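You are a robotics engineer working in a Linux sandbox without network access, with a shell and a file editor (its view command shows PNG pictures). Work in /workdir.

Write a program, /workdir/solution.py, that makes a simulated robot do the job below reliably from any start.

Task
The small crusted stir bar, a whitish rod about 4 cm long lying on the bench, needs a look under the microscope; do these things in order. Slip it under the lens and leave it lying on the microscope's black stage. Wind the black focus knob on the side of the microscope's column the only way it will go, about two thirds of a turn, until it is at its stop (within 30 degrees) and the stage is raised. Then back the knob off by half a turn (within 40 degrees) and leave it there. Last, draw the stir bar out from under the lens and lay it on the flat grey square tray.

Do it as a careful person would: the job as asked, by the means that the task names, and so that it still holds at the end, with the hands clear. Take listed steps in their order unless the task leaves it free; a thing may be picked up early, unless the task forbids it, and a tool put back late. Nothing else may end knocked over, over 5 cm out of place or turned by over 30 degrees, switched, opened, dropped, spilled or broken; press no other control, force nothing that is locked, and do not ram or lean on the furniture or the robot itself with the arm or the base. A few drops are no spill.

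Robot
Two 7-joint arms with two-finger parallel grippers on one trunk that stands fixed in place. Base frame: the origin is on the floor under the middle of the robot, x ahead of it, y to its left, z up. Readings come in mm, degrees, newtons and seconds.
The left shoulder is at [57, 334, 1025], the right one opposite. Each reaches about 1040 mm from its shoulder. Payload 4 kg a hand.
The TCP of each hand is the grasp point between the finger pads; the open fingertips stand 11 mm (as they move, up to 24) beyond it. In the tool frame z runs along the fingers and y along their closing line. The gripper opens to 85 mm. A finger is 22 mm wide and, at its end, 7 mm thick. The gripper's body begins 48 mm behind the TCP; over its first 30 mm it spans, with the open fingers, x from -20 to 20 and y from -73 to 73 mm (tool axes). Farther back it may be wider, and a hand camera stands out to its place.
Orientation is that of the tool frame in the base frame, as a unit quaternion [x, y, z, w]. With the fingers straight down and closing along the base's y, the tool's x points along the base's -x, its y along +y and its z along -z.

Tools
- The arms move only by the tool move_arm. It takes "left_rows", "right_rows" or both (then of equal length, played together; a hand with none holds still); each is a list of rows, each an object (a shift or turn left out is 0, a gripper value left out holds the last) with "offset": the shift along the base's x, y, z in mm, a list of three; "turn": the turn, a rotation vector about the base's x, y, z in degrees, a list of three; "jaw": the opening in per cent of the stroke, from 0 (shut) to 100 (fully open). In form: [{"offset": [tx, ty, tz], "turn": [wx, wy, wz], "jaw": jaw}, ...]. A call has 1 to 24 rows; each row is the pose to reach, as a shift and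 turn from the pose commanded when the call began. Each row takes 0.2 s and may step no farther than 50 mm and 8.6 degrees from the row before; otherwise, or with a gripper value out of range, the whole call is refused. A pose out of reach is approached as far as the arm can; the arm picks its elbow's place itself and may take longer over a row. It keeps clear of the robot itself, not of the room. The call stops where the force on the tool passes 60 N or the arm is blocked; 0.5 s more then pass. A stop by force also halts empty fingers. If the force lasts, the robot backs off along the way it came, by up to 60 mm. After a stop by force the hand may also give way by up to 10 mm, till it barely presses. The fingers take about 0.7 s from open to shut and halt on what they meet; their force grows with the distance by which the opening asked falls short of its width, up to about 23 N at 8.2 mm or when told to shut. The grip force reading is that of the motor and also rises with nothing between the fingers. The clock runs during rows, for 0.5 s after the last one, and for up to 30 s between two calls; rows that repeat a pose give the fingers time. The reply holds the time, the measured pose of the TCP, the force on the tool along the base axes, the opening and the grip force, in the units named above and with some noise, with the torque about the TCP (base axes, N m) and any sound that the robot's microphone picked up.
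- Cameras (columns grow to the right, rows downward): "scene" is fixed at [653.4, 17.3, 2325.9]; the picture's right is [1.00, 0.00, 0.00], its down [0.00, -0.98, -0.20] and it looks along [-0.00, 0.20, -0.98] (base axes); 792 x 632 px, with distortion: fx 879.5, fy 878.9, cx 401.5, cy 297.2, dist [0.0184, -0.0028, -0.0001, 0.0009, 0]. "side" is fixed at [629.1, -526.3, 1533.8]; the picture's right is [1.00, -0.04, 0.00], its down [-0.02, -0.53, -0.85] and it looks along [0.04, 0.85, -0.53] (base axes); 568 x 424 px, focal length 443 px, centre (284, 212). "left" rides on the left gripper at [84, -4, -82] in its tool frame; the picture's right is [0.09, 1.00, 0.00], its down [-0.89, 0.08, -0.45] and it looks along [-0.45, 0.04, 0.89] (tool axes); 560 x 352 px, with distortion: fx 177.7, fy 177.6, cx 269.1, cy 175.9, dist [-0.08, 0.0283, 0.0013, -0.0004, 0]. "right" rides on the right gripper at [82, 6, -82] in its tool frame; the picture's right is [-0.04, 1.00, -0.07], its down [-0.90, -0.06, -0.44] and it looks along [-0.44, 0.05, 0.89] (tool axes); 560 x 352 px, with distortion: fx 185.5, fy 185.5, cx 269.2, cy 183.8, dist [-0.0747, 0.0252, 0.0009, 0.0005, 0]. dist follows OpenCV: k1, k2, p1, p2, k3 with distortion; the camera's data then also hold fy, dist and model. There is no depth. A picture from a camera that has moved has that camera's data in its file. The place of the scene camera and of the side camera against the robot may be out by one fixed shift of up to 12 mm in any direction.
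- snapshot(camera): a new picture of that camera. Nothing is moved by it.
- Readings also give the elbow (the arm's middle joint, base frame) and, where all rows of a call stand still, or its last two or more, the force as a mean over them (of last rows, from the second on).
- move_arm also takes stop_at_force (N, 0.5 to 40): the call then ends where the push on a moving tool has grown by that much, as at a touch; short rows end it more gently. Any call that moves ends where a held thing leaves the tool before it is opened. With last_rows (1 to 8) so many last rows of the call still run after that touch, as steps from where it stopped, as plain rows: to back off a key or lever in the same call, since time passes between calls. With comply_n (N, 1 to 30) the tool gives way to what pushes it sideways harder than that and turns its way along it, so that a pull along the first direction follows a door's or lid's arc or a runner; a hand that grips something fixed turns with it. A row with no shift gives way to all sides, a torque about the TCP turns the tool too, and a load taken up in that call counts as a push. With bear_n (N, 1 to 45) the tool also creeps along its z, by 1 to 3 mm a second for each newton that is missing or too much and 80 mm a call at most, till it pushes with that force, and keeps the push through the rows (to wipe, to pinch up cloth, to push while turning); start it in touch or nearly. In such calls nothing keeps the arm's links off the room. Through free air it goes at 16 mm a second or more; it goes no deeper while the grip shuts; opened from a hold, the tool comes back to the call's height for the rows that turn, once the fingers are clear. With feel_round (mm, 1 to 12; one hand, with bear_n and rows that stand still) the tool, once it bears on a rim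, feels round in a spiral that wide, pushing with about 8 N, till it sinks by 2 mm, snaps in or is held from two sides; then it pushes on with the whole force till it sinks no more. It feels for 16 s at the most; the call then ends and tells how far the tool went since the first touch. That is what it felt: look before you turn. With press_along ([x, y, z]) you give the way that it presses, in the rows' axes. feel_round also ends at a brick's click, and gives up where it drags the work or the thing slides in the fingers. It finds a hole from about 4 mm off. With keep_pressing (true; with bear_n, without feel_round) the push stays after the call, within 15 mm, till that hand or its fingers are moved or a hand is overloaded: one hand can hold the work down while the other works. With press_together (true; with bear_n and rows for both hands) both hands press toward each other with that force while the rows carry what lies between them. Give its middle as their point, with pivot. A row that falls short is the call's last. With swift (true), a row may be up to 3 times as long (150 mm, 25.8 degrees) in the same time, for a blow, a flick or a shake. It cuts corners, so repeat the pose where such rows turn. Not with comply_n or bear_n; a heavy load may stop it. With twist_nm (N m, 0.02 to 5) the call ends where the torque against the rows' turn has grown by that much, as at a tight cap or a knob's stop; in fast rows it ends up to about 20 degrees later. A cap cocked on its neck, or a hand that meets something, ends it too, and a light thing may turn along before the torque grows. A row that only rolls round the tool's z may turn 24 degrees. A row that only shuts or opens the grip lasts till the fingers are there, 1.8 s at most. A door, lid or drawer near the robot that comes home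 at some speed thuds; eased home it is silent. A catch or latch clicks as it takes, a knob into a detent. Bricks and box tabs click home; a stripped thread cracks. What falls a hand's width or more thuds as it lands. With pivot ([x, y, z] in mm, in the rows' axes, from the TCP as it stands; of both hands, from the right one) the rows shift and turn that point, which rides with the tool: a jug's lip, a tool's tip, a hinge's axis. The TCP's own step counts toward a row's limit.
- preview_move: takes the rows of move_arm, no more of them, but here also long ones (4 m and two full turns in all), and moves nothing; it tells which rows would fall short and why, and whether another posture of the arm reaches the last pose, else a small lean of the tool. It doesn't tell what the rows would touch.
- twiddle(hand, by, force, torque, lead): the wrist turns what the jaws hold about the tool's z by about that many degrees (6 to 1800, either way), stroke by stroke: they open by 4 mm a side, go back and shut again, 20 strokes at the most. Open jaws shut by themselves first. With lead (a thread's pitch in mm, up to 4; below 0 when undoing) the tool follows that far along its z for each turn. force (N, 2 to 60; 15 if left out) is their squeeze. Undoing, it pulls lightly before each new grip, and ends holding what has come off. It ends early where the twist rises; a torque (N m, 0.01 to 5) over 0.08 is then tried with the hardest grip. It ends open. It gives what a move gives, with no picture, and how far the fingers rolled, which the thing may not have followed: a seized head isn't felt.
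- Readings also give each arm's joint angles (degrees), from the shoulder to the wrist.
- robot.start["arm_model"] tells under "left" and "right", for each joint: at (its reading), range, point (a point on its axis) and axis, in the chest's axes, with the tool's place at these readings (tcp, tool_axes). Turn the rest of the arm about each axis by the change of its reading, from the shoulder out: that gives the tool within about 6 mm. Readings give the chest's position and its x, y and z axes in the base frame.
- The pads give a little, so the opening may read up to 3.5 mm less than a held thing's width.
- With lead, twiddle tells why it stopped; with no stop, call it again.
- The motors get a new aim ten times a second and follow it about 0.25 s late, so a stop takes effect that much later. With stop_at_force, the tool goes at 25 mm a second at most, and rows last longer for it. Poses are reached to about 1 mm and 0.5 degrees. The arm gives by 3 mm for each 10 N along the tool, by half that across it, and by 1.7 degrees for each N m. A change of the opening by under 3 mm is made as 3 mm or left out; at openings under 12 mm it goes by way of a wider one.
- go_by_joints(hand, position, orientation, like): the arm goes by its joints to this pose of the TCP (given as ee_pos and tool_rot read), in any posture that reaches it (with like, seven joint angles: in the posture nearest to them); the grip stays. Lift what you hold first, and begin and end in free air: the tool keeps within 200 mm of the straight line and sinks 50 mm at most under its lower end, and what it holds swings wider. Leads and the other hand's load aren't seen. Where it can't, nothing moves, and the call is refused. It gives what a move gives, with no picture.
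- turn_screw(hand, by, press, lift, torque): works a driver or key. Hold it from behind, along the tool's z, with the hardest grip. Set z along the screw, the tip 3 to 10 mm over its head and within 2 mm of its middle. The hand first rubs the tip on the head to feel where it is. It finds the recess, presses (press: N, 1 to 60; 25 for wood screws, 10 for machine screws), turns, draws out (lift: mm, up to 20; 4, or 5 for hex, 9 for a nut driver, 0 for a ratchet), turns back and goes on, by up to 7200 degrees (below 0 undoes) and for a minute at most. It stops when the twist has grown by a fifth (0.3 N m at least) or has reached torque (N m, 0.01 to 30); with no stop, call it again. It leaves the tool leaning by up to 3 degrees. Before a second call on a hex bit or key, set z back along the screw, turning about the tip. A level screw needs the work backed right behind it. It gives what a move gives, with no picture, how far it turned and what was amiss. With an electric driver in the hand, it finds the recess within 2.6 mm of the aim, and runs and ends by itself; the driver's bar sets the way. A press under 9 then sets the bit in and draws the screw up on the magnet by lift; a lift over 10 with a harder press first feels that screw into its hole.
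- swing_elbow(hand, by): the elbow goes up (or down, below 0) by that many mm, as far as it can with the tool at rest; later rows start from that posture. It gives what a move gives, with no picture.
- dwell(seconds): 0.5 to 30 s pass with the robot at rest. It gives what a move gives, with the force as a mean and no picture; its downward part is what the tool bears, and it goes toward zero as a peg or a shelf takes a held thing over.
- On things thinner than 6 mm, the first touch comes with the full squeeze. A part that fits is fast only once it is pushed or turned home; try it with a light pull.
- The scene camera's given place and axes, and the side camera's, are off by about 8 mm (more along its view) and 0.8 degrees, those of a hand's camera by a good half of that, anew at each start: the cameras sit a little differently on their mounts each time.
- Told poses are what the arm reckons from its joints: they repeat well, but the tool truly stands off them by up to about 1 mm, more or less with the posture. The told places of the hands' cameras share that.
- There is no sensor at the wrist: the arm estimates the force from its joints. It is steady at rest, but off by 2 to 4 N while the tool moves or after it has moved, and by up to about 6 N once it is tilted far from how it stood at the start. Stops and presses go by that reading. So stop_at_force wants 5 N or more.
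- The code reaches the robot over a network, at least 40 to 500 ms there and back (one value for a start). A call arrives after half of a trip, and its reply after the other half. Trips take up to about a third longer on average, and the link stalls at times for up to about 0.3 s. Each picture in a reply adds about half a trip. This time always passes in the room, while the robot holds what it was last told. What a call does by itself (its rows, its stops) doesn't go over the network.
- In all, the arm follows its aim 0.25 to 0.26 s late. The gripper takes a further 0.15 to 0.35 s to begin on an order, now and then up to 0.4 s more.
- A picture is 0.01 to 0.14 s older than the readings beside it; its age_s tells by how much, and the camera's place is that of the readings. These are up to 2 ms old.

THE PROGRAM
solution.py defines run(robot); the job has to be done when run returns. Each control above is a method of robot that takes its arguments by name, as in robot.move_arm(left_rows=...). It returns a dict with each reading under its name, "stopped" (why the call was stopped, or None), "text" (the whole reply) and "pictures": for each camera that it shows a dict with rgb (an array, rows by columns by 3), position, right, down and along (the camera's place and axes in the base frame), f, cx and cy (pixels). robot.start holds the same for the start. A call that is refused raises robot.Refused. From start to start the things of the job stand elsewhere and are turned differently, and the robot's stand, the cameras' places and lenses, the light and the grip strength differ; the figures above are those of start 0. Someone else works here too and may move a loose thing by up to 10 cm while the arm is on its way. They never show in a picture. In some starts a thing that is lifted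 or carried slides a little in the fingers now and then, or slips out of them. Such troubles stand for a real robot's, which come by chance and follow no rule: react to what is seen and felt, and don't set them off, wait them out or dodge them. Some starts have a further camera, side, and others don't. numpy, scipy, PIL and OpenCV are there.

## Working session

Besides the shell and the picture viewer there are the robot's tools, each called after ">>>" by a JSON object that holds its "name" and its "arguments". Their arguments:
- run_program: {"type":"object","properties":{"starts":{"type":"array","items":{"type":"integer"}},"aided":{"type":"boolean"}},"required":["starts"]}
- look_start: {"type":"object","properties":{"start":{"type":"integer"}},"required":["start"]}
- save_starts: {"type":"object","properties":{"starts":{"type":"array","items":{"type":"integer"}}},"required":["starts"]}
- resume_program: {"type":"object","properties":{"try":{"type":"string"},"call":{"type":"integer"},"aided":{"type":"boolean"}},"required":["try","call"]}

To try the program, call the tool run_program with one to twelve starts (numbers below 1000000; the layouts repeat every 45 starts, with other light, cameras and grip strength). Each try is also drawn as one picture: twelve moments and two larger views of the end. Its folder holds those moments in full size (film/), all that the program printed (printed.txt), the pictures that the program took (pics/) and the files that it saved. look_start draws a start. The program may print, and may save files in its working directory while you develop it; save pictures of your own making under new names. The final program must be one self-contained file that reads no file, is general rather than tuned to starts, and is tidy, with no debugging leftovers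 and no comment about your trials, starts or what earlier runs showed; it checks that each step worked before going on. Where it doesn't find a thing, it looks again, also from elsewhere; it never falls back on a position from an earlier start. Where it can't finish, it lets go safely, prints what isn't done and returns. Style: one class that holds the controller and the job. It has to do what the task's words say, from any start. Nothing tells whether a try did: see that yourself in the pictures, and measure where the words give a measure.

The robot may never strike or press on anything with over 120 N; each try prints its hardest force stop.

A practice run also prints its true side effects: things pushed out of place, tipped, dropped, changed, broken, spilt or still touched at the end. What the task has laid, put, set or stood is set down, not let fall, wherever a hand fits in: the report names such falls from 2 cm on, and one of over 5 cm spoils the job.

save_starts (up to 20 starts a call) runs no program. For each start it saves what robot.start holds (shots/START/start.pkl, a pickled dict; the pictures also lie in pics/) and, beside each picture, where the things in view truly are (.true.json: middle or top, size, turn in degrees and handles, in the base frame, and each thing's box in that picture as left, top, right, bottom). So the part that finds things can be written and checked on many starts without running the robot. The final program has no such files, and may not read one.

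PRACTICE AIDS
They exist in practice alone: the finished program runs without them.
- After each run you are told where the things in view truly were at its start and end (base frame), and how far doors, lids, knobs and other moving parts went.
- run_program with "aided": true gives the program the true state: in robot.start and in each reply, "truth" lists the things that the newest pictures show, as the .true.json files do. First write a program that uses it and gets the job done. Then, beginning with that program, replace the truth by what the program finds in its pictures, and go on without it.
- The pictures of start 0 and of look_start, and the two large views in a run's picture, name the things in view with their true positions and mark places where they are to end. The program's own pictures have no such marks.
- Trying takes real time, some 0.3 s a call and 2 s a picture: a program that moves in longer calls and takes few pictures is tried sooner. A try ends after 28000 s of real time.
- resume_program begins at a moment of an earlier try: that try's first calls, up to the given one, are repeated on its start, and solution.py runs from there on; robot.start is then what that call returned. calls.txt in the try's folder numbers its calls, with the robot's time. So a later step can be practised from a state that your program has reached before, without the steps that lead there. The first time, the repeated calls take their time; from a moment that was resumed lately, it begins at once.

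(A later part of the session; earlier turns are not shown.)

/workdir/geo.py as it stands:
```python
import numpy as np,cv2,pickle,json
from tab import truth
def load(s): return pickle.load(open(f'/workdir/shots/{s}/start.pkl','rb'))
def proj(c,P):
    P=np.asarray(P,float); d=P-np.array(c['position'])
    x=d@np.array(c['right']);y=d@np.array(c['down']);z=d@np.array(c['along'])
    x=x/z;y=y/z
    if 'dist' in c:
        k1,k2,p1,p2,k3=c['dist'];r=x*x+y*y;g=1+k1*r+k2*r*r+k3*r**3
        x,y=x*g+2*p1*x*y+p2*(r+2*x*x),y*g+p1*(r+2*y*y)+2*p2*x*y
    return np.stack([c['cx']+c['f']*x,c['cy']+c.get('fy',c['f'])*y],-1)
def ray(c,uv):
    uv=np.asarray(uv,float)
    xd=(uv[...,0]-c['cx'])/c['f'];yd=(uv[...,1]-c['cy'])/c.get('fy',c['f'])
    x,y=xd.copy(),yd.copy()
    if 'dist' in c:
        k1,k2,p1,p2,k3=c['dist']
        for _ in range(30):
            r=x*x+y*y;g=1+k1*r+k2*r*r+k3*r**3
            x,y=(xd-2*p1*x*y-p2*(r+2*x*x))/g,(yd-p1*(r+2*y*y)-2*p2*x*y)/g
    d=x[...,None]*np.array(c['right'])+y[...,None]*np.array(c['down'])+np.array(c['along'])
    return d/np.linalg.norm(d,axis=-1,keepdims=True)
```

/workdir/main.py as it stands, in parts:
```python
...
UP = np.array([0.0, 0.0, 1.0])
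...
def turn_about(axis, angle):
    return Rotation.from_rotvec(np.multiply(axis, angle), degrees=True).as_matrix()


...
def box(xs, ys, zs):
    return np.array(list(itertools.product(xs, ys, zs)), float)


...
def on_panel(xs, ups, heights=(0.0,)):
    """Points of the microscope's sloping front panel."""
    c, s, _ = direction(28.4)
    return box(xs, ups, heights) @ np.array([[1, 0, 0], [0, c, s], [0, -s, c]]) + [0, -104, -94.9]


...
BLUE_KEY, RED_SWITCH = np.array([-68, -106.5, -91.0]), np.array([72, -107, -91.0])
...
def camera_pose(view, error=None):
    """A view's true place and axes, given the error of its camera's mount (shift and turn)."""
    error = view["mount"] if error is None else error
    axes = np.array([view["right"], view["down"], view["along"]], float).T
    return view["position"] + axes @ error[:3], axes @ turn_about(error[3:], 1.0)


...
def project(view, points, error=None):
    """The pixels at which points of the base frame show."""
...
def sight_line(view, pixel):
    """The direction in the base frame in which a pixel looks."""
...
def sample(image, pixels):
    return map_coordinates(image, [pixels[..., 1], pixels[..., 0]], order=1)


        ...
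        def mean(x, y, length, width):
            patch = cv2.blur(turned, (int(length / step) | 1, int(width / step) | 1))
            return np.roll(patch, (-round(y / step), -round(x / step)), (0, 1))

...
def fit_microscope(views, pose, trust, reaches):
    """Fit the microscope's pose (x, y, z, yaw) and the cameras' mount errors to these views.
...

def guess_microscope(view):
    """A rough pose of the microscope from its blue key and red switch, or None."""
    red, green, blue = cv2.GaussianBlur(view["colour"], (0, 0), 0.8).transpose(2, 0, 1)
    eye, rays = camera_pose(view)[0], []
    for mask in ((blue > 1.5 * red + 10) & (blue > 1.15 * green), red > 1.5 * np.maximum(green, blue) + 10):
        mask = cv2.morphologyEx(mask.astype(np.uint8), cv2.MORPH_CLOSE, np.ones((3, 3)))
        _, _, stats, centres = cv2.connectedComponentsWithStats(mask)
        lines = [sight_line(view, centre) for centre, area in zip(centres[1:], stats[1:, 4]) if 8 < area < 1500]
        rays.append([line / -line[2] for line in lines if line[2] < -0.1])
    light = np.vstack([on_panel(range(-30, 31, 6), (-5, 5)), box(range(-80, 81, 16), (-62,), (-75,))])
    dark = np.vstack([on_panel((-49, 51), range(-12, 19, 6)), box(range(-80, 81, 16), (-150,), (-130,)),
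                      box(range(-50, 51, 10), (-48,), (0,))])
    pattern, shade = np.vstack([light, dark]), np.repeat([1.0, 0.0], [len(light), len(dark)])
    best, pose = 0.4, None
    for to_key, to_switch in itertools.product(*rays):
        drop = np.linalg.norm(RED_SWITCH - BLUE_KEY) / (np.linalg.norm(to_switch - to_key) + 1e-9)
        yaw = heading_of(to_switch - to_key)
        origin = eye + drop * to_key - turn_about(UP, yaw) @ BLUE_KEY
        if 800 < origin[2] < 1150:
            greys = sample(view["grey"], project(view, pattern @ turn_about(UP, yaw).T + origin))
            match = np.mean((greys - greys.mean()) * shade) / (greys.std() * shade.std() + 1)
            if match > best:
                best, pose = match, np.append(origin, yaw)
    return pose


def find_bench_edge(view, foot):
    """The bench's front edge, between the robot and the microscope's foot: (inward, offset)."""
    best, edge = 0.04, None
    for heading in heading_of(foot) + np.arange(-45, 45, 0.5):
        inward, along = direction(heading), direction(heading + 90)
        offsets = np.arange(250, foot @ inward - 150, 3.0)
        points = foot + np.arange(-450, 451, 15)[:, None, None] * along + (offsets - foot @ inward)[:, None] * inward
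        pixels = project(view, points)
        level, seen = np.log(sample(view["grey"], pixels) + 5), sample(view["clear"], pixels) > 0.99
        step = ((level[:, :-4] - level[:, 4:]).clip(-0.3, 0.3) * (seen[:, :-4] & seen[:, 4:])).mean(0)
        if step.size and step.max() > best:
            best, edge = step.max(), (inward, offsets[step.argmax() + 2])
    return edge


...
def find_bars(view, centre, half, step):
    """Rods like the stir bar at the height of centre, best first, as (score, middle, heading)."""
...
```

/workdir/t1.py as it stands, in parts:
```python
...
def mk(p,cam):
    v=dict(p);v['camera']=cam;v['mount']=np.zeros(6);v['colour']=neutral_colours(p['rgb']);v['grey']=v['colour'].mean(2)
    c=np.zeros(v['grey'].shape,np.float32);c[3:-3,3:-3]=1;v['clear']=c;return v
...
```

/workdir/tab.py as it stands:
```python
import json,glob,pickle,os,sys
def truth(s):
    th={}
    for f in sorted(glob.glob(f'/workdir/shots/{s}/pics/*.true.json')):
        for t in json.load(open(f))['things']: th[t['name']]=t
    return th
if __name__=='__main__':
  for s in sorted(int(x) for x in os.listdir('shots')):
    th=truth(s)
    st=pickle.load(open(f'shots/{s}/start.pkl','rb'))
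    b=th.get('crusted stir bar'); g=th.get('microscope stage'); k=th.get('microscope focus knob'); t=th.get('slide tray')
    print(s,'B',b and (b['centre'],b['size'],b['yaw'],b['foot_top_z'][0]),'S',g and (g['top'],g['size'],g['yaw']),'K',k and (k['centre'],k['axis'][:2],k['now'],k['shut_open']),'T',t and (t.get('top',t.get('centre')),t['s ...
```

View /workdir/my/v.png

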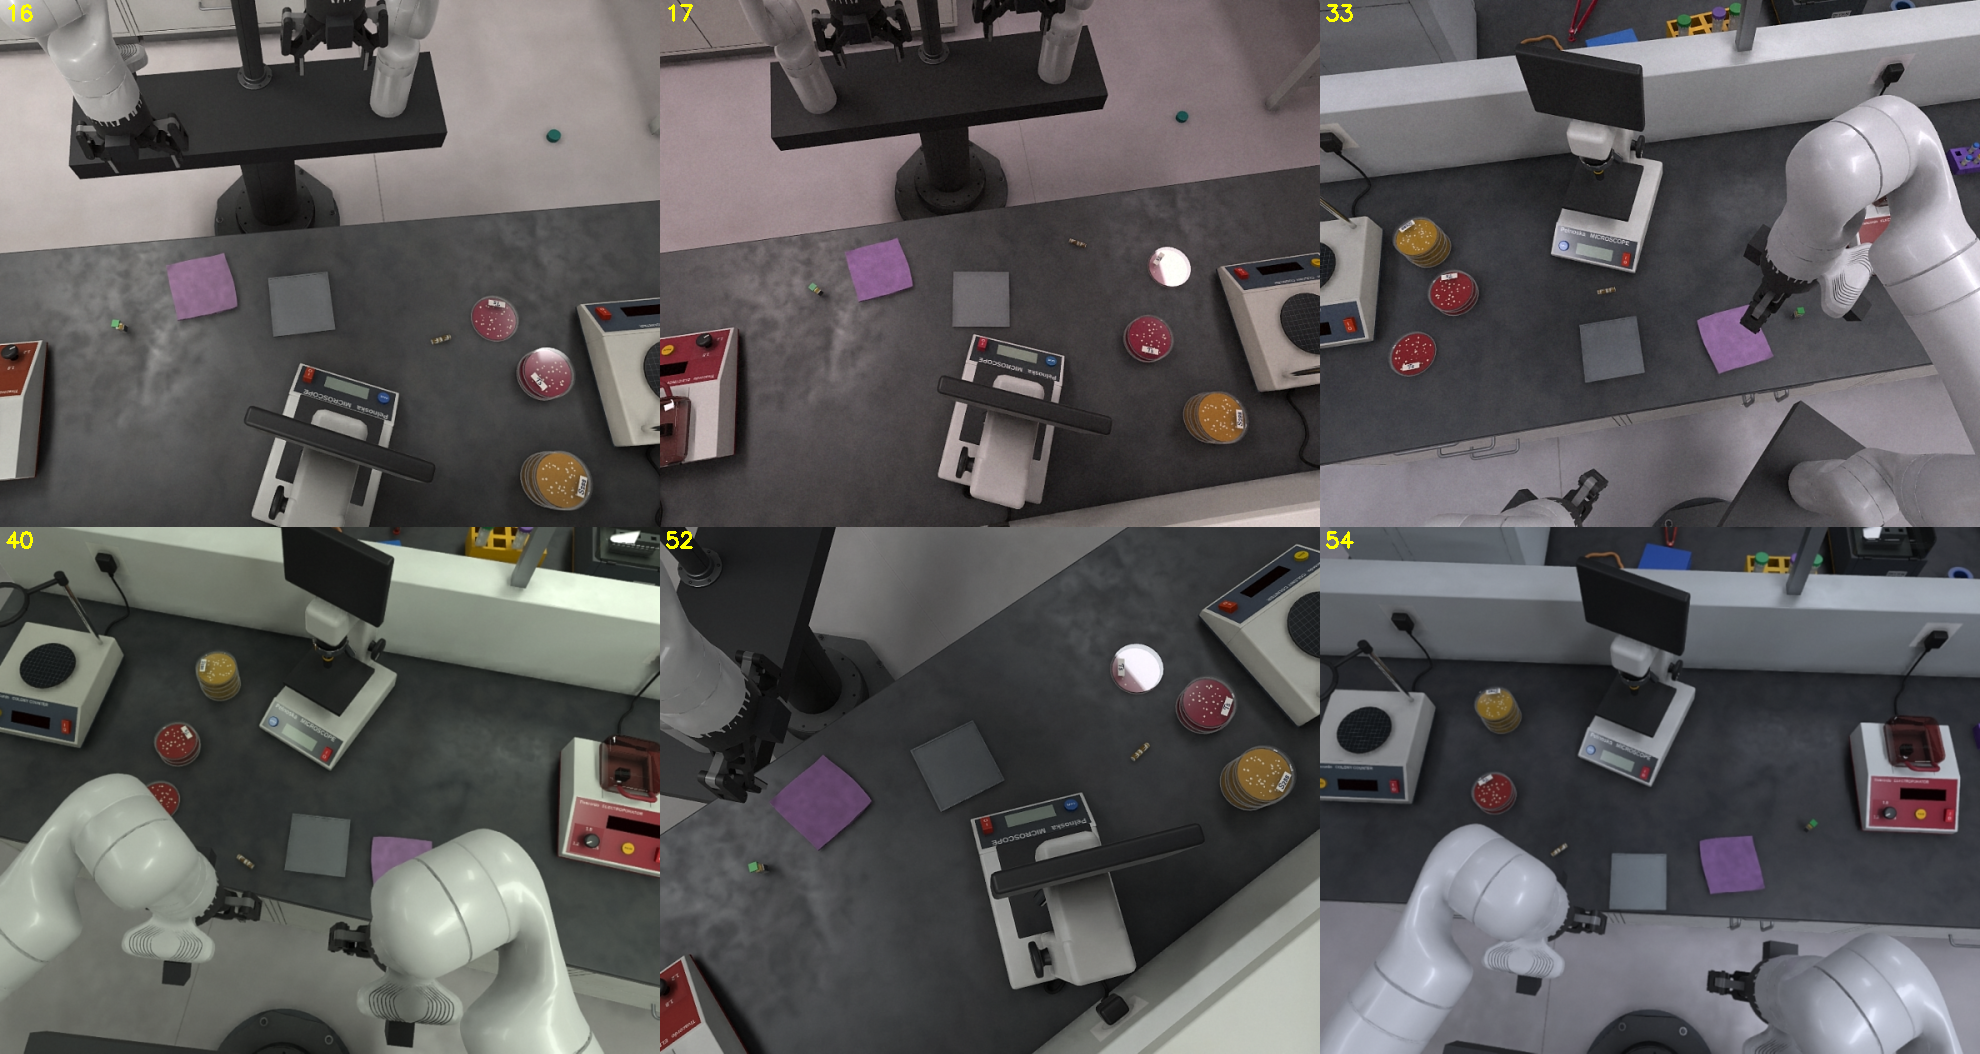

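```bash
cd /workdir && python3 -c "
from geo import *
import numpy as np
np.set_printoptions(precision=0,suppress=True,linewidth=200)
for s in range(45):
    t=truth(s);st=load(s);g=t['microscope stage'];c=st['pictures']['scene']
    print(s,np.array(g['top']),round(g['yaw']),'bar',np.array(t['crusted stir bar']['centre']),round(t['crusted stir bar']['yaw']),'tray',np.array(t['slide tray'].get('top',t['slide tray'].get('centre'))),'cam',np.array(c['position']),round(c['f']),c['rgb'].shape,list(st['pictures']))
"; python3 -c "
from geo import *
st=load(0)
print({k:v for k,v in st.items() if k not in ('pictures','text')})
print({k:v for k,v in st['pictures']['left'].items() if k!='rgb'})
"
```

```text
0 [913. 178. 979.] -105 bar [805. 340. 854.] -162 tray [600. 165. 853.] cam [ 653.   17. 2326.] 880 (632, 792, 3) ['scene', 'right', 'left', 'side']
1 [864.   5. 984.] -108 bar [670. 247. 858.] -102 tray [534.  22. 857.] cam [ 748. -164. 2314.] 655 (632, 792, 3) ['scene', 'right', 'left', 'side']
2 [914. -54. 978.] -116 bar [727. 202. 852.] 62 tray [647. -60. 852.] cam [ 757.  -27. 2003.] 463 (632, 792, 3) ['scene', 'right', 'left', 'side']
3 [913. -16. 973.] -118 bar [868. 198. 847.] -6 tray [586. -31. 846.] cam [ 300.  223. 1941.] 764 (632, 792, 3) ['scene', 'right', 'left', 'side']
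4 [947. 123. 976.] -109 bar [743. 384. 850.] 178 tray [645. 126. 850.] cam [ 692.  -80. 2323.] 854 (632, 792, 3) ['scene', 'right', 'left', 'side']
5 [873.   6. 979.] -118 bar [747. 236. 853.] 159 tray [602.   7. 852.] cam [ 638. -104. 1967.] 614 (632, 792, 3) ['scene', 'right', 'left', 'side']
6 [ 710. -624.  973.] -158 bar [ 624. -223.  847.] 126 tray [ 448. -453.  846.] cam [ 497. -220. 1889.] 526 (632, 792, 3) ['scene', 'right', 'left', 'side']
7 [ 732. -502.  982.] -155 bar [ 854. -256.  856.] 55 tray [ 552. -339.  856.] cam [ 345.  212. 2006.] 854 (632, 792, 3) ['scene', 'right', 'left', 'side']
8 [867. 132. 974.] -108 bar [484. 316. 848.] 34 tray [617.  87. 847.] cam [ 307.  196. 1839.] 683 (632, 792, 3) ['scene', 'right', 'left', 'side']
9 [907. 164. 976.] -106 bar [587. 289. 850.] -45 tray [543. 104. 849.] cam [ 819.   -6. 1851.] 590 (632, 792, 3) ['scene', 'right', 'left', 'side']
10 [895.  76. 987.] -112 bar [545. 131. 861.] 65 tray [663.  44. 861.] cam [ 364.  138. 1821.] 660 (632, 792, 3) ['scene', 'right', 'left', 'side']
11 [889. 195. 971.] -106 bar [456. 415. 845.] -159 tray [530. 142. 844.] cam [ 314.  349. 1849.] 459 (632, 792, 3) ['scene', 'right', 'left', 'side']
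12 [959.  40. 972.] -117 bar [725. 324. 846.] 57 tray [600.  49. 846.] cam [ 308.  148. 1957.] 670 (632, 792, 3) ['scene', 'right', 'left', 'side']
13 [ 674. -589.  990.] -160 bar [ 573. -145.  864.] 78 tray [ 503. -414.  863.] cam [ 551. -596. 1889.] 532 (632, 792, 3) ['scene', 'right', 'left', 'side']
14 [959.  78. 988.] -114 bar [645. 403. 862.] -8 tray [652. 126. 861.] cam [ 403.  222. 1905.] 573 (632, 792, 3) ['scene', 'right', 'left', 'side']
15 [897.  76. 973.] -116 bar [527. 178. 848.] 142 tray [630.  69. 847.] cam [ 762.   61. 1858.] 587 (632, 792, 3) ['scene', 'right', 'left', 'side']
16 [869.  90. 975.] -113 bar [697. 324. 849.] 100 tray [598.  63. 848.] cam [ 890.   64. 1824.] 620 (632, 792, 3) ['scene', 'right', 'left', 'side']
17 [938.  29. 972.] -113 bar [619. 249. 846.] -120 tray [711.  17. 846.] cam [ 956.  -29. 1838.] 565 (632, 792, 3) ['scene', 'right', 'left', 'side']
18 [886.  47. 976.] -113 bar [690. 285. 850.] 163 tray [528.  25. 849.] cam [ 905.   36. 1848.] 636 (632, 792, 3) ['scene', 'right', 'left', 'side']
19 [893.  22. 972.] -115 bar [814. 366. 846.] -105 tray [582. 104. 845.] cam [ 279.  214. 1954.] 724 (632, 792, 3) ['scene', 'right', 'left', 'side']
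20 [876. 107. 972.] -111 bar [687. 418. 846.] -84 tray [567. 167. 845.] cam [ 841.    2. 1856.] 643 (632, 792, 3) ['scene', 'right', 'left', 'side']
21 [901. 144. 981.] -106 bar [614. 259. 855.] -151 tray [562.  84. 854.] cam [ 731.    2. 1867.] 605 (632, 792, 3) ['scene', 'right', 'left', 'side']
22 [879. -37. 974.] -112 bar [591. 274. 848.] 105 tray [533. -49. 847.] cam [ 884.  -16. 1880.] 666 (632, 792, 3) ['scene', 'right', 'left', 'side']
23 [885.  49. 978.] -115 bar [642. 349. 852.] -63 tray [536.  38. 851.] cam [ 746.  185. 2249.] 862 (632, 792, 3) ['scene', 'right', 'left', 'side']
24 [872. 116. 983.] -113 bar [679. 183. 857.] -81 tray [520. 101. 856.] cam [ 470.  -34. 1863.] 552 (632, 792, 3) ['scene', 'right', 'left', 'side']
25 [851. 158. 977.] -105 bar [587. 580. 851.] 128 tray [524. 189. 850.] cam [ 707.  211. 1941.] 579 (632, 792, 3) ['scene', 'right', 'left', 'side']
26 [929. -34. 978.] -117 bar [723. 218. 852.] -86 tray [621. -65. 851.] cam [ 902. -124. 1845.] 529 (632, 792, 3) ['scene', 'right', 'left', 'side']
27 [898.  -4. 986.] -110 bar [473. 153. 860.] -104 tray [618. -24. 859.] cam [ 325. -181. 1861.] 699 (632, 792, 3) ['scene', 'right', 'left', 'side']
28 [889.  59. 972.] -115 bar [695.  71. 846.] -2 tray [522.  58. 845.] cam [ 342.   95. 1817.] 535 (632, 792, 3) ['scene', 'right', 'left', 'side']
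29 [870. 125. 970.] -112 bar [532. 405. 845.] -69 tray [533. 101. 843.] cam [ 574. -111. 1850.] 659 (632, 792, 3) ['scene', 'right', 'left', 'side']
30 [898.  53. 975.] -113 bar [766. 322. 849.] 108 tray [586. 127. 848.] cam [ 343.  130. 1829.] 783 (632, 792, 3) ['scene', 'right', 'left', 'side']
31 [935. -30. 988.] -116 bar [781. 177. 862.] 18 tray [546. -19. 861.] cam [ 823.  -39. 1896.] 578 (632, 792, 3) ['scene', 'right', 'left', 'side']
32 [870.  25. 981.] -117 bar [544. 256. 855.] 121 tray [566.  94. 854.] cam [ 568. -123. 1871.] 756 (632, 792, 3) ['scene', 'right', 'left', 'side']
33 [ 741. -516.  978.] -156 bar [ 629. -375.  852.] 49 tray [ 540. -285.  851.] cam [ 314. -164. 1815.] 577 (632, 792, 3) ['scene', 'right', 'left', 'side']
34 [876.  -9. 981.] -113 bar [674. -86. 855.] -11 tray [567. -57. 854.] cam [ 433.   -4. 1822.] 556 (632, 792, 3) ['scene', 'right', 'left', 'side']
35 [890.   7. 989.] -114 bar [656. 366. 863.] -103 tray [578.  58. 862.] cam [ 686. -209. 1878.] 745 (632, 792, 3) ['scene', 'right', 'left', 'side']
36 [871. 112. 986.] -109 bar [627. 376. 861.] 114 tray [637.  90. 860.] cam [ 800.  163. 1886.] 682 (632, 792, 3) ['scene', 'right', 'left', 'side']
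37 [910.  69. 971.] -112 bar [666.  82. 845.] -133 tray [556.  52. 844.] cam [ 865.   65. 2190.] 862 (632, 792, 3) ['scene', 'right', 'left', 'side']
38 [886.  42. 974.] -115 bar [496. 181. 848.] 179 tray [576.  81. 847.] cam [ 554. -209. 1868.] 674 (632, 792, 3) ['scene', 'right', 'left', 'side']
39 [900. 106. 973.] -111 bar [515. 252. 847.] -56 tray [677.  80. 847.] cam [ 554. -152. 1852.] 849 (632, 792, 3) ['scene', 'right', 'left', 'side']
40 [878. -44. 973.] -119 bar [513.  83. 848.] 60 tray [562. -57. 846.] cam [ 285.  -89. 1814.] 592 (632, 792, 3) ['scene', 'right', 'left', 'side']
41 [933. 152. 981.] -109 bar [647. 327. 855.] -25 tray [622. 202. 854.] cam [ 804.   75. 1885.] 542 (632, 792, 3) ['scene', 'right', 'left', 'side']
42 [927. 126. 975.] -112 bar [533. 352. 849.] 64 tray [560. 104. 848.] cam [ 791.  -16. 1877.] 571 (632, 792, 3) ['scene', 'right', 'left', 'side']
43 [907.  52. 978.] -113 bar [694. 251. 852.] -28 tray [683.  25. 852.] cam [ 640.  -42. 2242.] 880 (632, 792, 3) ['scene', 'right', 'left', 'side']
44 [944.  18. 989.] -107 bar [593. 158. 863.] -175 tray [697. -15. 863.] cam [ 916.    8. 1876.] 579 (632, 792, 3) ['scene', 'right', 'left', 'side']
{'stopped': None, 't': 0.0, 'left_ee_pos': [273.8, 607.3, 1208.3], 'left_tool_rot': [0.0, 1.0, -0.001, 0.0], 'left_contact_force': [0.0, 0.0, 0.0], 'left_ft_torque': [0.0, 0.0, 0.0], 'left_gripper_width': 85.2, 'left_grip_force': 0.0, 'left_joint angles': [-34.6, 5.9, 21.3, 70.8, -2.3, 103.8, -124.8], 'left_elbow': [94.1, 360.0, 1442.9], 'right_ee_pos': [360.1, -110.3, 1168.4], 'right_tool_rot': [0.0, 1.0, 0.0, 0.0], 'right_contact_force': [0.0, 0.0, 0.0], 'right_ft_torque': [0.0, 0.0, 0.0], 'right_gripper_width': 85.2, 'right_grip_force': 0.0, 'right_joint angles': [35.2, 8.2, -1.1, 75.1, 0.2, 96.7, 143.8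], 'right_elbow': [111.9, -299.9, 1441.0], 'chest position': [0.1, -0.1, 1024.8], 'chest axes': [[1.0, -0.0003, 0.0], [0.0003, 1.0, 0.0], [0.0, 0.0, 1.0]], 'arm_model': {'left': {'at': [-34.57, 5.87, 21.3, 70.77, -2.25, 103.78, -124.77], 'range': [[-175.0, 175.0], [-126.0, 126.0], [-175.0, 175.0], [2.0, 145.0], [-175.0, 175.0], [-117.0, 117.0], [-175.0, 175.0]], 'point': [[60.0, 330.0, -128.4], [57.0, 334.4, 0.0], [71.0, 351.9, 209.3], [94.0, 360.5, 418.3], [214.7, 523.3, 467.6], [273.5, 607.7, 492.8], [273.7, 607.4, 325.3]], 'axis': [[0.0, 0.0, -1.0], [-0.5674, 0.8234, 0.0], [0.0842, 0.058, 0.9948], [-0.8262, 0.5622, 0.0371], [0.5537, 0.7981, 0.2376], [-0.8215, 0.5703, -0.001], [0.0005, -0.0011, -1.0]], 'slides': [False, False, False, False, False, False, False], 'tcp': [273.8, 607.3, 183.3], 'tool_axes': [[-1.0, 0.0, -0.0005], [0.0, 1.0, -0.0011], [0.0005, -0.0011, -1.0]]}, 'right': {'at': [35.15, 8.18, -1.07, 75.14, 0.17, 96.67, 143.78], 'range': [[-175.0, 175.0], [-126.0, 126.0], [-175.0, 175.0], [2.0, 145.0], [-175.0, 175.0], [-117.0, 117.0], [-175.0, 175.0]], 'point': [[60.0, -330.0, -128.4], [63.1, -334.4, 0.0], [91.2, -322.4, 208.2], [111.9, -300.0, 416.5], [275.2, -172.6, 440.8], [360.0, -110.3, 453.1], [360.0, -110.2, 285.6]], 'axis': [[0.0, 0.0, 1.0], [-0.5758, 0.8176, 0.0], [-0.1163, -0.0819, -0.9898], [-0.5908, 0.8068, 0.0027], [-0.8015, -0.5865, -0.1164], [-0.5905, 0.807, -0.0002], [-0.0003, 0.0001, 1.0]], 'slides': [False, False, False, False, False, False, False], 'tcp': [360.0, -110.2, 143.6], 'tool_axes': [[-1.0, 0.0004, -0.0003], [0.0004, 1.0, -0.0001], [0.0003, -0.0001, -1.0]]}}}
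{'position': array([ 189.7,  602.5, 1291.8]), 'right': array([-0.0908,  0.9958, -0.001 ]), 'down': array([0.8885, 0.0815, 0.4515]), 'along': array([ 0.4497,  0.0401, -0.8923]), 'f': 177.7, 'cx': 269.1, 'cy': 175.9, 'fy': 177.6, 'dist': array([-0.08  ,  0.0283,  0.0013, -0.0004,  0.    ]), 'model': 'radial', 'age_s': 0.076}
```

```bash
cd /workdir && python3 - <<'EOF'
import re
s=open('main.py').read()
a=s.index('def guess_microscope');b=s.index('def find_bench_edge')
new='''def guess_microscope(view):
    """Rough poses of the microscope, best first: its panel, sought beside each red or blue spot."""
    red, green, blue = cv2.GaussianBlur(view["colour"], (0, 0), 0.8).transpose(2, 0, 1) + 10
    tints = [(BLUE_KEY, blue / np.maximum(red, 0.85 * green)), (RED_SWITCH, red / np.maximum(green, blue))]
    light = np.vstack([on_panel(range(-33, 34, 6), (-6, 6)), box((-85, -70, -55, 55, 70, 85), (-62,), (-75,))])
    dark = np.vstack([on_panel((-49, 51), range(-12, 19, 6)), on_panel(range(-36, 37, 12), (18,)),
                      box(range(-80, 81, 20), (-150,), (-130,)), box((-115, 115), (-110, -80), (-110,))])
    pattern = np.vstack([BLUE_KEY, RED_SWITCH, light, dark])
    shade = np.repeat([1.0, 0.0], [len(light), len(dark)])
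    yaws, eye, guesses = np.arange(-180, 180, 2.0), camera_pose(view)[0], []
    frames = turn_about(yaws[:, None], UP).transpose(0, 2, 1)
    for key, tint in tints:
        spots = cv2.morphologyEx((tint > 1.45).astype(np.uint8), cv2.MORPH_CLOSE, np.ones((3, 3)))
        _, _, stats, centres = cv2.connectedComponentsWithStats(spots)
        for centre in centres[(stats[:, 4] > 8) & (stats[:, 4] < 1500)]:
            line, trials = sight_line(view, centre), []
            for height in range(800, 1000, 25):
                points = eye + line * (eye[2] - height) / max(-line[2], 0.05) + (pattern - key) @ frames
                pixels = project(view, points)
                greys = np.log(sample(view["grey"], pixels[:, 2:]) + 10)
                match = ((greys - greys.mean(1, keepdims=True)) * shade).mean(1) / (greys.std(1) * shade.std() + 0.02)
                match += 0.5 * sum((sample(tints[k][1], pixels[:, k]) - 1).clip(0, 0.4) for k in (0, 1))
                best = match.argmax()
                trials.append((match[best], *(points[best, 0] - BLUE_KEY @ frames[best]), yaws[best]))
            guesses.append(max(trials))
    return [np.array(guess[1:]) for guess in sorted(guesses, reverse=True)[:3] if guess[0] > 0.85]


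'''
open('main.py','w').write(s[:a]+new+s[b:])
EOF
cat > t2.py <<'EOF'
import sys,time,main
from main import *
from t1 import mk
from geo import load,truth
cam=sys.argv[1]
for s in range(int(sys.argv[2]),int(sys.argv[3])):
    t0=time.time();st=load(s);t=truth(s);v=mk(st['pictures'][cam],cam)
    T=np.append(t['microscope stage']['top'],t['microscope stage']['yaw'])
    G=guess_microscope(v);t1=time.time()-t0;out=[]
    for g in G:
        v['mount'][:]=0
        p,q=fit_microscope([v],g,[60,60,60,8],(5,3,2,2));out.append(f'{(g-T).round().astype(int)}->{(p-T).round().astype(int)} {q:.2f}')
    print(s,' | '.join(out),'%.1f'%t1)
EOF
python3 t2.py scene 0 60
```

```text
0 [ -1 -24 -13  -3]->[-27  -4  -3   0] 1.00 | [ -4 -22  62   1]->[-27  -3  -2   0] 1.00 0.1
1 [ -2  39 -93  -2]->[-29  22  -4   0] 0.95 | [-1 24  7  0]->[-29  22  -3   0] 0.95 0.1
2 [ 30 -12 -87  -2]->[-7 10 -5  0] 0.99 | [ 23 -11  38   0]->[-7 11 -3  0] 0.99 0.1
3 [-22  27  68   2]->[-35  21  10   0] 0.91 | [12  6 -7 -2]->[-35  21   9   0] 0.91 0.1
4 [  7  10 -85  -3]->[-26   0  -1  -1] 0.97 | [  7  10 -85   1]->[-26   0  -1  -1] 0.97 0.1
5 [ 21   5 -63   0]->[-19  -2  14  -1] 1.00 | [ 12  -9 -38  -2]->[-19  -2  14  -1] 1.00 0.1
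6 [11  1 68 -2]->[-2  5 10  0] 0.98 | [ 35 -36 -57  -2]->[-2  4  9  0] 0.98 0.2
7 [ 13 -47 -66  -3]->[-28   4 -15  -1] 0.91 | [  7 -53 -66  -3]->[-28   4 -15  -1] 0.91 0.1
8 [ 14  -1 -58   0]->[-32   8  -9   0] 0.97 | [-19   3  17   0]->[-33   8  -8   0] 0.97 | [ -29 -844  -33  234]->[ -23 -857  -46  234] 0.12 0.2
9 [ 18  -4 -10   0]->[-13  -6  10  -1] 0.93 | [ 18  -6 -10  -2]->[-13  -6  10  -1] 0.93 0.1
10 [  4 -14 -46  -2]->[-16  -8 -12   0] 0.95 | [ 17  -5 -71   0]->[-16  -8 -12   0] 0.95 0.1
11 [  7  18 -30  -2]->[ -8  21 -13   1] 0.95 | [-1 23 -5  0]->[ -8  21 -13   1] 0.95 0.2
12 [ 11 -16 -31  -3]->[-31   1  -3   0] 0.93 | [ 18  -1 -31   3]->[-31   2  -3   0] 0.93 0.1
13 [ 13  24 -49  -2]->[-10  27  20  -1] 0.96 | [ 11  22 -24   2]->[-10  27  20  -1] 0.96 | [-324 -404   51   26]->[-334 -417   23   23] 0.11 0.1
14 [  7  -6 -47  -2]->[-14   1 -10   0] 0.95 | [-24   1  28  -2]->[-14   2  -9   0] 0.95 0.1
15 [ -8   4 -32  -2]->[-23   9   2   0] 1.00 | [ -5   2 -32   0]->[-23   9   2   0] 1.00 0.1
16 [ -2  -1 -59   3]->[-15   3   8   1] 0.90 | [ -5  -3 -59  -3]->[-14   2   8   1] 0.92 0.1
17 [-13  -4 -31   3]->[-27   2  19   0] 0.79 | [  0 -16  44   1]->[-22  -1  22   0] 0.77 0.1
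18 [ -5  13 -10  -3]->[-10  14  16   0] 0.95 | [ 1 21 15  3]->[13 67 16  1] 0.75 0.1
19 [ 53  -2 -56  -1]->[-11  11  -5   1] 0.94 | [15 12 19  3]->[-12  12  -4   1] 0.94 0.1
20 [  1  11 -56   1]->[-18   8   1   0] 0.95 | [  2  19 -81  -1]->[-18   8   0   0] 0.95 0.1
21 [  8  19 -65   2]->[-20   8   7   0] 0.99 | [  2   0 -40  -2]->[-20   8   7   0] 0.99 0.1
22 [  0  -8 -83   0]->[ -5  -8 -44   0] 0.64 | [ -4 -13 -83   2]->[-19  -3  -2   0] 0.99 0.1
23 [-24  -3  38  -3]->[-34  11  34   0] 1.00 | [-19   9  88   1]->[-34  11  34   0] 1.00 0.1
24 [-22   2  33   3]->[-32  10  -5   1] 0.92 | [-26 -10  33  -1]->[-32   9  -5   0] 0.92 0.1
25 [ 19  -1 -61  -1]->[-16  17   7   1] 1.00 | [ 15   2 -11   3]->[-16  17   8   1] 1.00 0.1
26 [ 12  13 -12   3]->[-13  14   2   0] 0.93 | [11 -5 38 -1]->[-13  14   3   0] 0.93 0.1
27 [-10  -7  30   2]->[-21  -9  -5   0] 0.86 | [-13 -19  30  -2]->[-21  -9  -5   0] 0.86 | [-211 -445  -20  126]->[-205 -443  -19  126] 0.02 0.1
28 [-10  -6  19  -3]->[-17 -10  -5   0] 0.89 | [-16  -9  19  -3]->[-17 -10  -5   0] 0.89 | [-112 -869  -81  233]->[-105 -881 -100  229] 0.13 0.2
29 [ 28   4 -29  -2]->[ -9   2 -14   0] 0.90 | [ 32   4 -29   0]->[ -9   2 -14   0] 0.90 0.1
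30 [-9  0 41  1]->[-14   3  -7   0] 0.95 | [-10  -7  41   1]->[-14   3  -7   0] 0.95 0.1
31 [ -5  -9 -72  -2]->[-29  -2   3   0] 0.99 | [ -5  -9 -22   2]->[-29  -2   4   0] 0.99 0.1
32 [ -2  21 -15  -3]->[-13  16   9  -1] 0.94 | [-2 16 10 -1]->[-13  16   9  -1] 0.94 0.1
33 [ 16 -13 -62  -2]->[-10  20 -22   1] 0.83 | [ 17 -10 -62   0]->[-10  20 -22   1] 0.83 0.1
34 [ -5 -16 -15  -5]->[-21  -7 -13  -1] 0.96 | [  8 -12 -40  -3]->[-21  -7 -14  -1] 0.96 0.1
35 [ -2   4 -23   2]->[-15   8   8   0] 0.91 | [  3  15 -73  -2]->[-15   8   7   0] 0.91 0.1
36 [ -1   4 -45  -1]->[-16   9   6   1] 0.99 | [  2   2 -20   1]->[-16   9   7   1] 0.99 0.1
37 [ 10  -7 -30  -4]->[-30   8   5  -1] 0.92 | [ 14  -3 -30   0]->[-30   8   5  -1] 0.92 0.1
38 [-12   6  -8   3]->[-32  13   3   0] 0.89 | [-20 -11  17  -1]->[-32  13   4   0] 0.89 0.1
39 [ 36  24 -82   1]->[-16  -7  -8  -1] 0.91 | [12 -6 -7 -1]->[-16  -7  -8  -1] 0.91 0.1
40 [ 41  -6 -32  -1]->[0 3 1 1] 0.84 | [ 43  -5 -32   1]->[0 3 1 1] 0.84 0.1
41 [  5  17 -40   3]->[-25   9  -3   1] 1.00 | [  7  12 -15   1]->[-25   9  -3   1] 1.00 0.1
42 [10 -6 -9  0]->[-24   7  -2   1] 0.97 | [ 5 -7 -9 -2]->[-24   7  -2   1] 0.97 | [-70 435  41 -40]->[-74 450  18 -37] 0.21 0.1
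43 [ 31  19 -62   1]->[-20   7   5  -1] 1.00 | [ 20   7 -12  -1]->[-20   7   6  -1] 1.00 0.0
44 [  7  29 -73  -1]->[-19  15   9   0] 0.98 | [  6  27 -48   3]->[-19  15  10   0] 0.98 0.1
45 [-20  18  37   1]->[-23  11  -3   0] 0.95 | [-18  12  37   1]->[-23  11  -3   0] 0.95 0.1
46 [-10   1  32   2]->[-15  -6  -1   0] 0.92 | [ 21   0 -18   2]->[-14  -6  -2   0] 0.92 0.1
47 [ 11 -21 -87   2]->[-30   2 -21   0] 0.93 | [  3 -35 -87  -2]->[-30   2 -21   0] 0.93 | [-150 -881  -87  232]->[-167 -857  -83  234] 0.13 0.2
48 [  5  -3 -57   0]->[-14   0  -6   0] 0.92 | [  3   0 -57  -2]->[-14   0  -6   0] 0.92 0.1
49 [ 63  -7 -85   3]->[ -7   3 -22   0] 0.94 | [ 44 -23 -60  -3]->[ -7   3 -22   0] 0.94 | [  24 -910  -85  235]->[  62 -969 -138  232] 0.09 0.2
50 [ -2  18 -13   2]->[-13  10 -19   0] 0.91 | [-11  15  12   2]->[-13  10 -19   0] 0.91 0.1
51 [-10 -14  18  -2]->[ -3   0 -14   1] 0.84 | [ -6 -20  -7  -2]->[ -3   0 -14   1] 0.84 0.1
52 [  5 -16  59  -1]->[-6  1 32 -1] 0.76 | [  0 -18  59  -1]->[-5  4 33 -1] 0.77 0.1
53 [-14   0 -83  -2]->[-28   3   0   0] 0.94 | [-15  -3 -83   2]->[-28   3   0   0] 0.94 0.1
54 [  1   1 -35  -2]->[-17   8  -2   1] 0.85 0.1
55 [ 29  21 -71   0]->[-16   4 -10   0] 0.86 | [-19  -3  29   2]->[-16   4  -9   0] 0.86 0.1
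56 [  7  29 -55   0]->[-26  20  19  -1] 0.99 | [ 0 24 20 -2]->[-27  20  20  -1] 0.99 0.1
57 [-18  -4  19  -3]->[-26   7   4   0] 0.98 | [-20   3  44  -1]->[-26   7   4   0] 0.98 0.1
58 [ 5 46 26  2]->[  2  29 -17   0] 0.93 | [ 7 31  1  0]->[  2  28 -17   0] 0.93 0.1
59 [  0 -14 -22  -2]->[-24  -4   4   0] 0.96 | [-30  -4  53   0]->[-24  -3   5   0] 0.96 0.1
```

```bash
cd /workdir && cat > t3.py <<'EOF'
import sys,time,main
from main import *
from t1 import mk
from geo import load,truth
E=[]
for s in range(0,30):
    st=load(s);t=truth(s);row=[]
    for cam in('scene','side'):
        v=mk(st['pictures'][cam],cam)
        T=np.append(t['microscope stage']['top'],t['microscope stage']['yaw'])
        G=guess_microscope(v)
        if not G: row+=[np.nan]*5;continue
        p,q=fit_microscope([v],G[0],[60,60,60,8],(5,3,2,2));v['mount'][:]=0
        tb=np.array(t['crusted stir bar']['centre'])
        B=find_bars(v,tb,80,2)
        row+=list((p-T)[:3])+(list((B[0][1]-tb)[:2]) if B else [np.nan]*2)
    E.append(row);print(s,np.array(row).round())
print(np.nanmedian(E,0))
EOF
python3 t3.py; python3 -c "
from geo import *
t=truth(0)
for k in t:
    if 'micro' in k: print(t[k])"
```

```text
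0 [-27.  -4.  -3.   1. -23.   5.  -5.   8.  13.   8.]
1 [-29.  22.  -4.  -0.  25.   5.  -5.   6.  19.   1.]
2 [ -7.  10.  -5.  26. -15.  -7.  -4.   3.   4.   5.]
3 [-35.  21.  10.  16.  13.  -6.   4.  -3.   2.  10.]
4 [-26.   0.  -1.   4.  -0.   7.   4.   3.  14.  12.]
5 [-19.  -2.  14.  11.  -4. -17.  -8.  13.  -2.  -7.]
6 [ -2.   5.  10.  26. -13.  -9.  -3.   9.   7.  -5.]
7 [-28.   4. -15.  -1. -15. -12.   6.  15.  -4.   1.]
8 [-32.   8.  -9. -10.   6.  -3.   8.   7.   5.   2.]
9 [-13.  -6.  10.  18.  -1.   2.  -5.   2.   7.   1.]
10 [-16.  -8. -12. -13.  -7.   6.  -1.   3.  14.   4.]
11 [ -8.  21. -13.  -4.  16.  -2.  -1.   5.   3.  10.]
12 [-31.   1.  -3.  -5.  -3. -15.   3.   8.  -6.  -0.]
13 [-10.  27.  20.   7.  25.  -4.  12.   6.   7.  18.]
14 [-14.   1. -10.  -9.  -3.  -3.  -3.   7.   9. -16.]
15 [-23.   9.   2.  -8.   4.  -6.  10.   3.  -6.  10.]
16 [-15.   3.   8.   4.  -8. -17.  10.  -1.   2.  17.]
17 [-27.   2.  19.  -9.  -4. -17.   5.   6.  -7.  -2.]
18 [-10.  14.  16.  -0.  19.   3.   7.  -1.  11.  -2.]
19 [-11.  11.  -5.  24.   6. -14.  -5.   8.  -0.  15.]
20 [-18.   8.   1.   3.   3.   1.  -2.   0.   6.  -7.]
21 [-20.   8.   7.  -3.   1. -13.  12.   0. -11.  -1.]
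22 [ -5.  -8. -44.   6. -16. -13.   1.   4.  -3.   4.]
23 [-34.  11.  34. -24.   3. -13. -19.  12.  -9.  -9.]
24 [-32.  10.  -5. -14.  -1.  -7.   3.   6.   3.  16.]
25 [-16.  17.   7.   8.  -5.  -8.  -5.   0.   6.  10.]
26 [-13.  14.   2.  12.   5.  -3.  12.   7.   1.  13.]
27 [-21.  -9.  -5.   5.  -3.  -1.  -9.   2.   2.   1.]
28 [-17. -10.  -5.  -0.   0.  -3.   0.  12.  12.  17.]
29 [ -9.   2. -14.  27.  -5.  10.   2.  -3.   3.  -6.]
[-17.3   6.1  -1.7   2.3  -0.8  -5.    0.8   5.3   3.2   3. ]
{'name': 'microscope stage', 'top': [913.0, 178.0, 979.0], 'size': [120.0, 100.0], 'yaw': -105.0}
{'name': 'microscope focus knob', 'centre': [999.0, 100.0, 999.0], 'handles': [[998.0, 97.0, 999.0]], 'moves': 'turns', 'axis': [0.27, 0.96, 0.0], 'pivot': [1003.0, 116.0, 999.0], 'now': -0.0, 'shut_open': [0.0, 240.0], 'box': [460, 260, 489, 282]}
```

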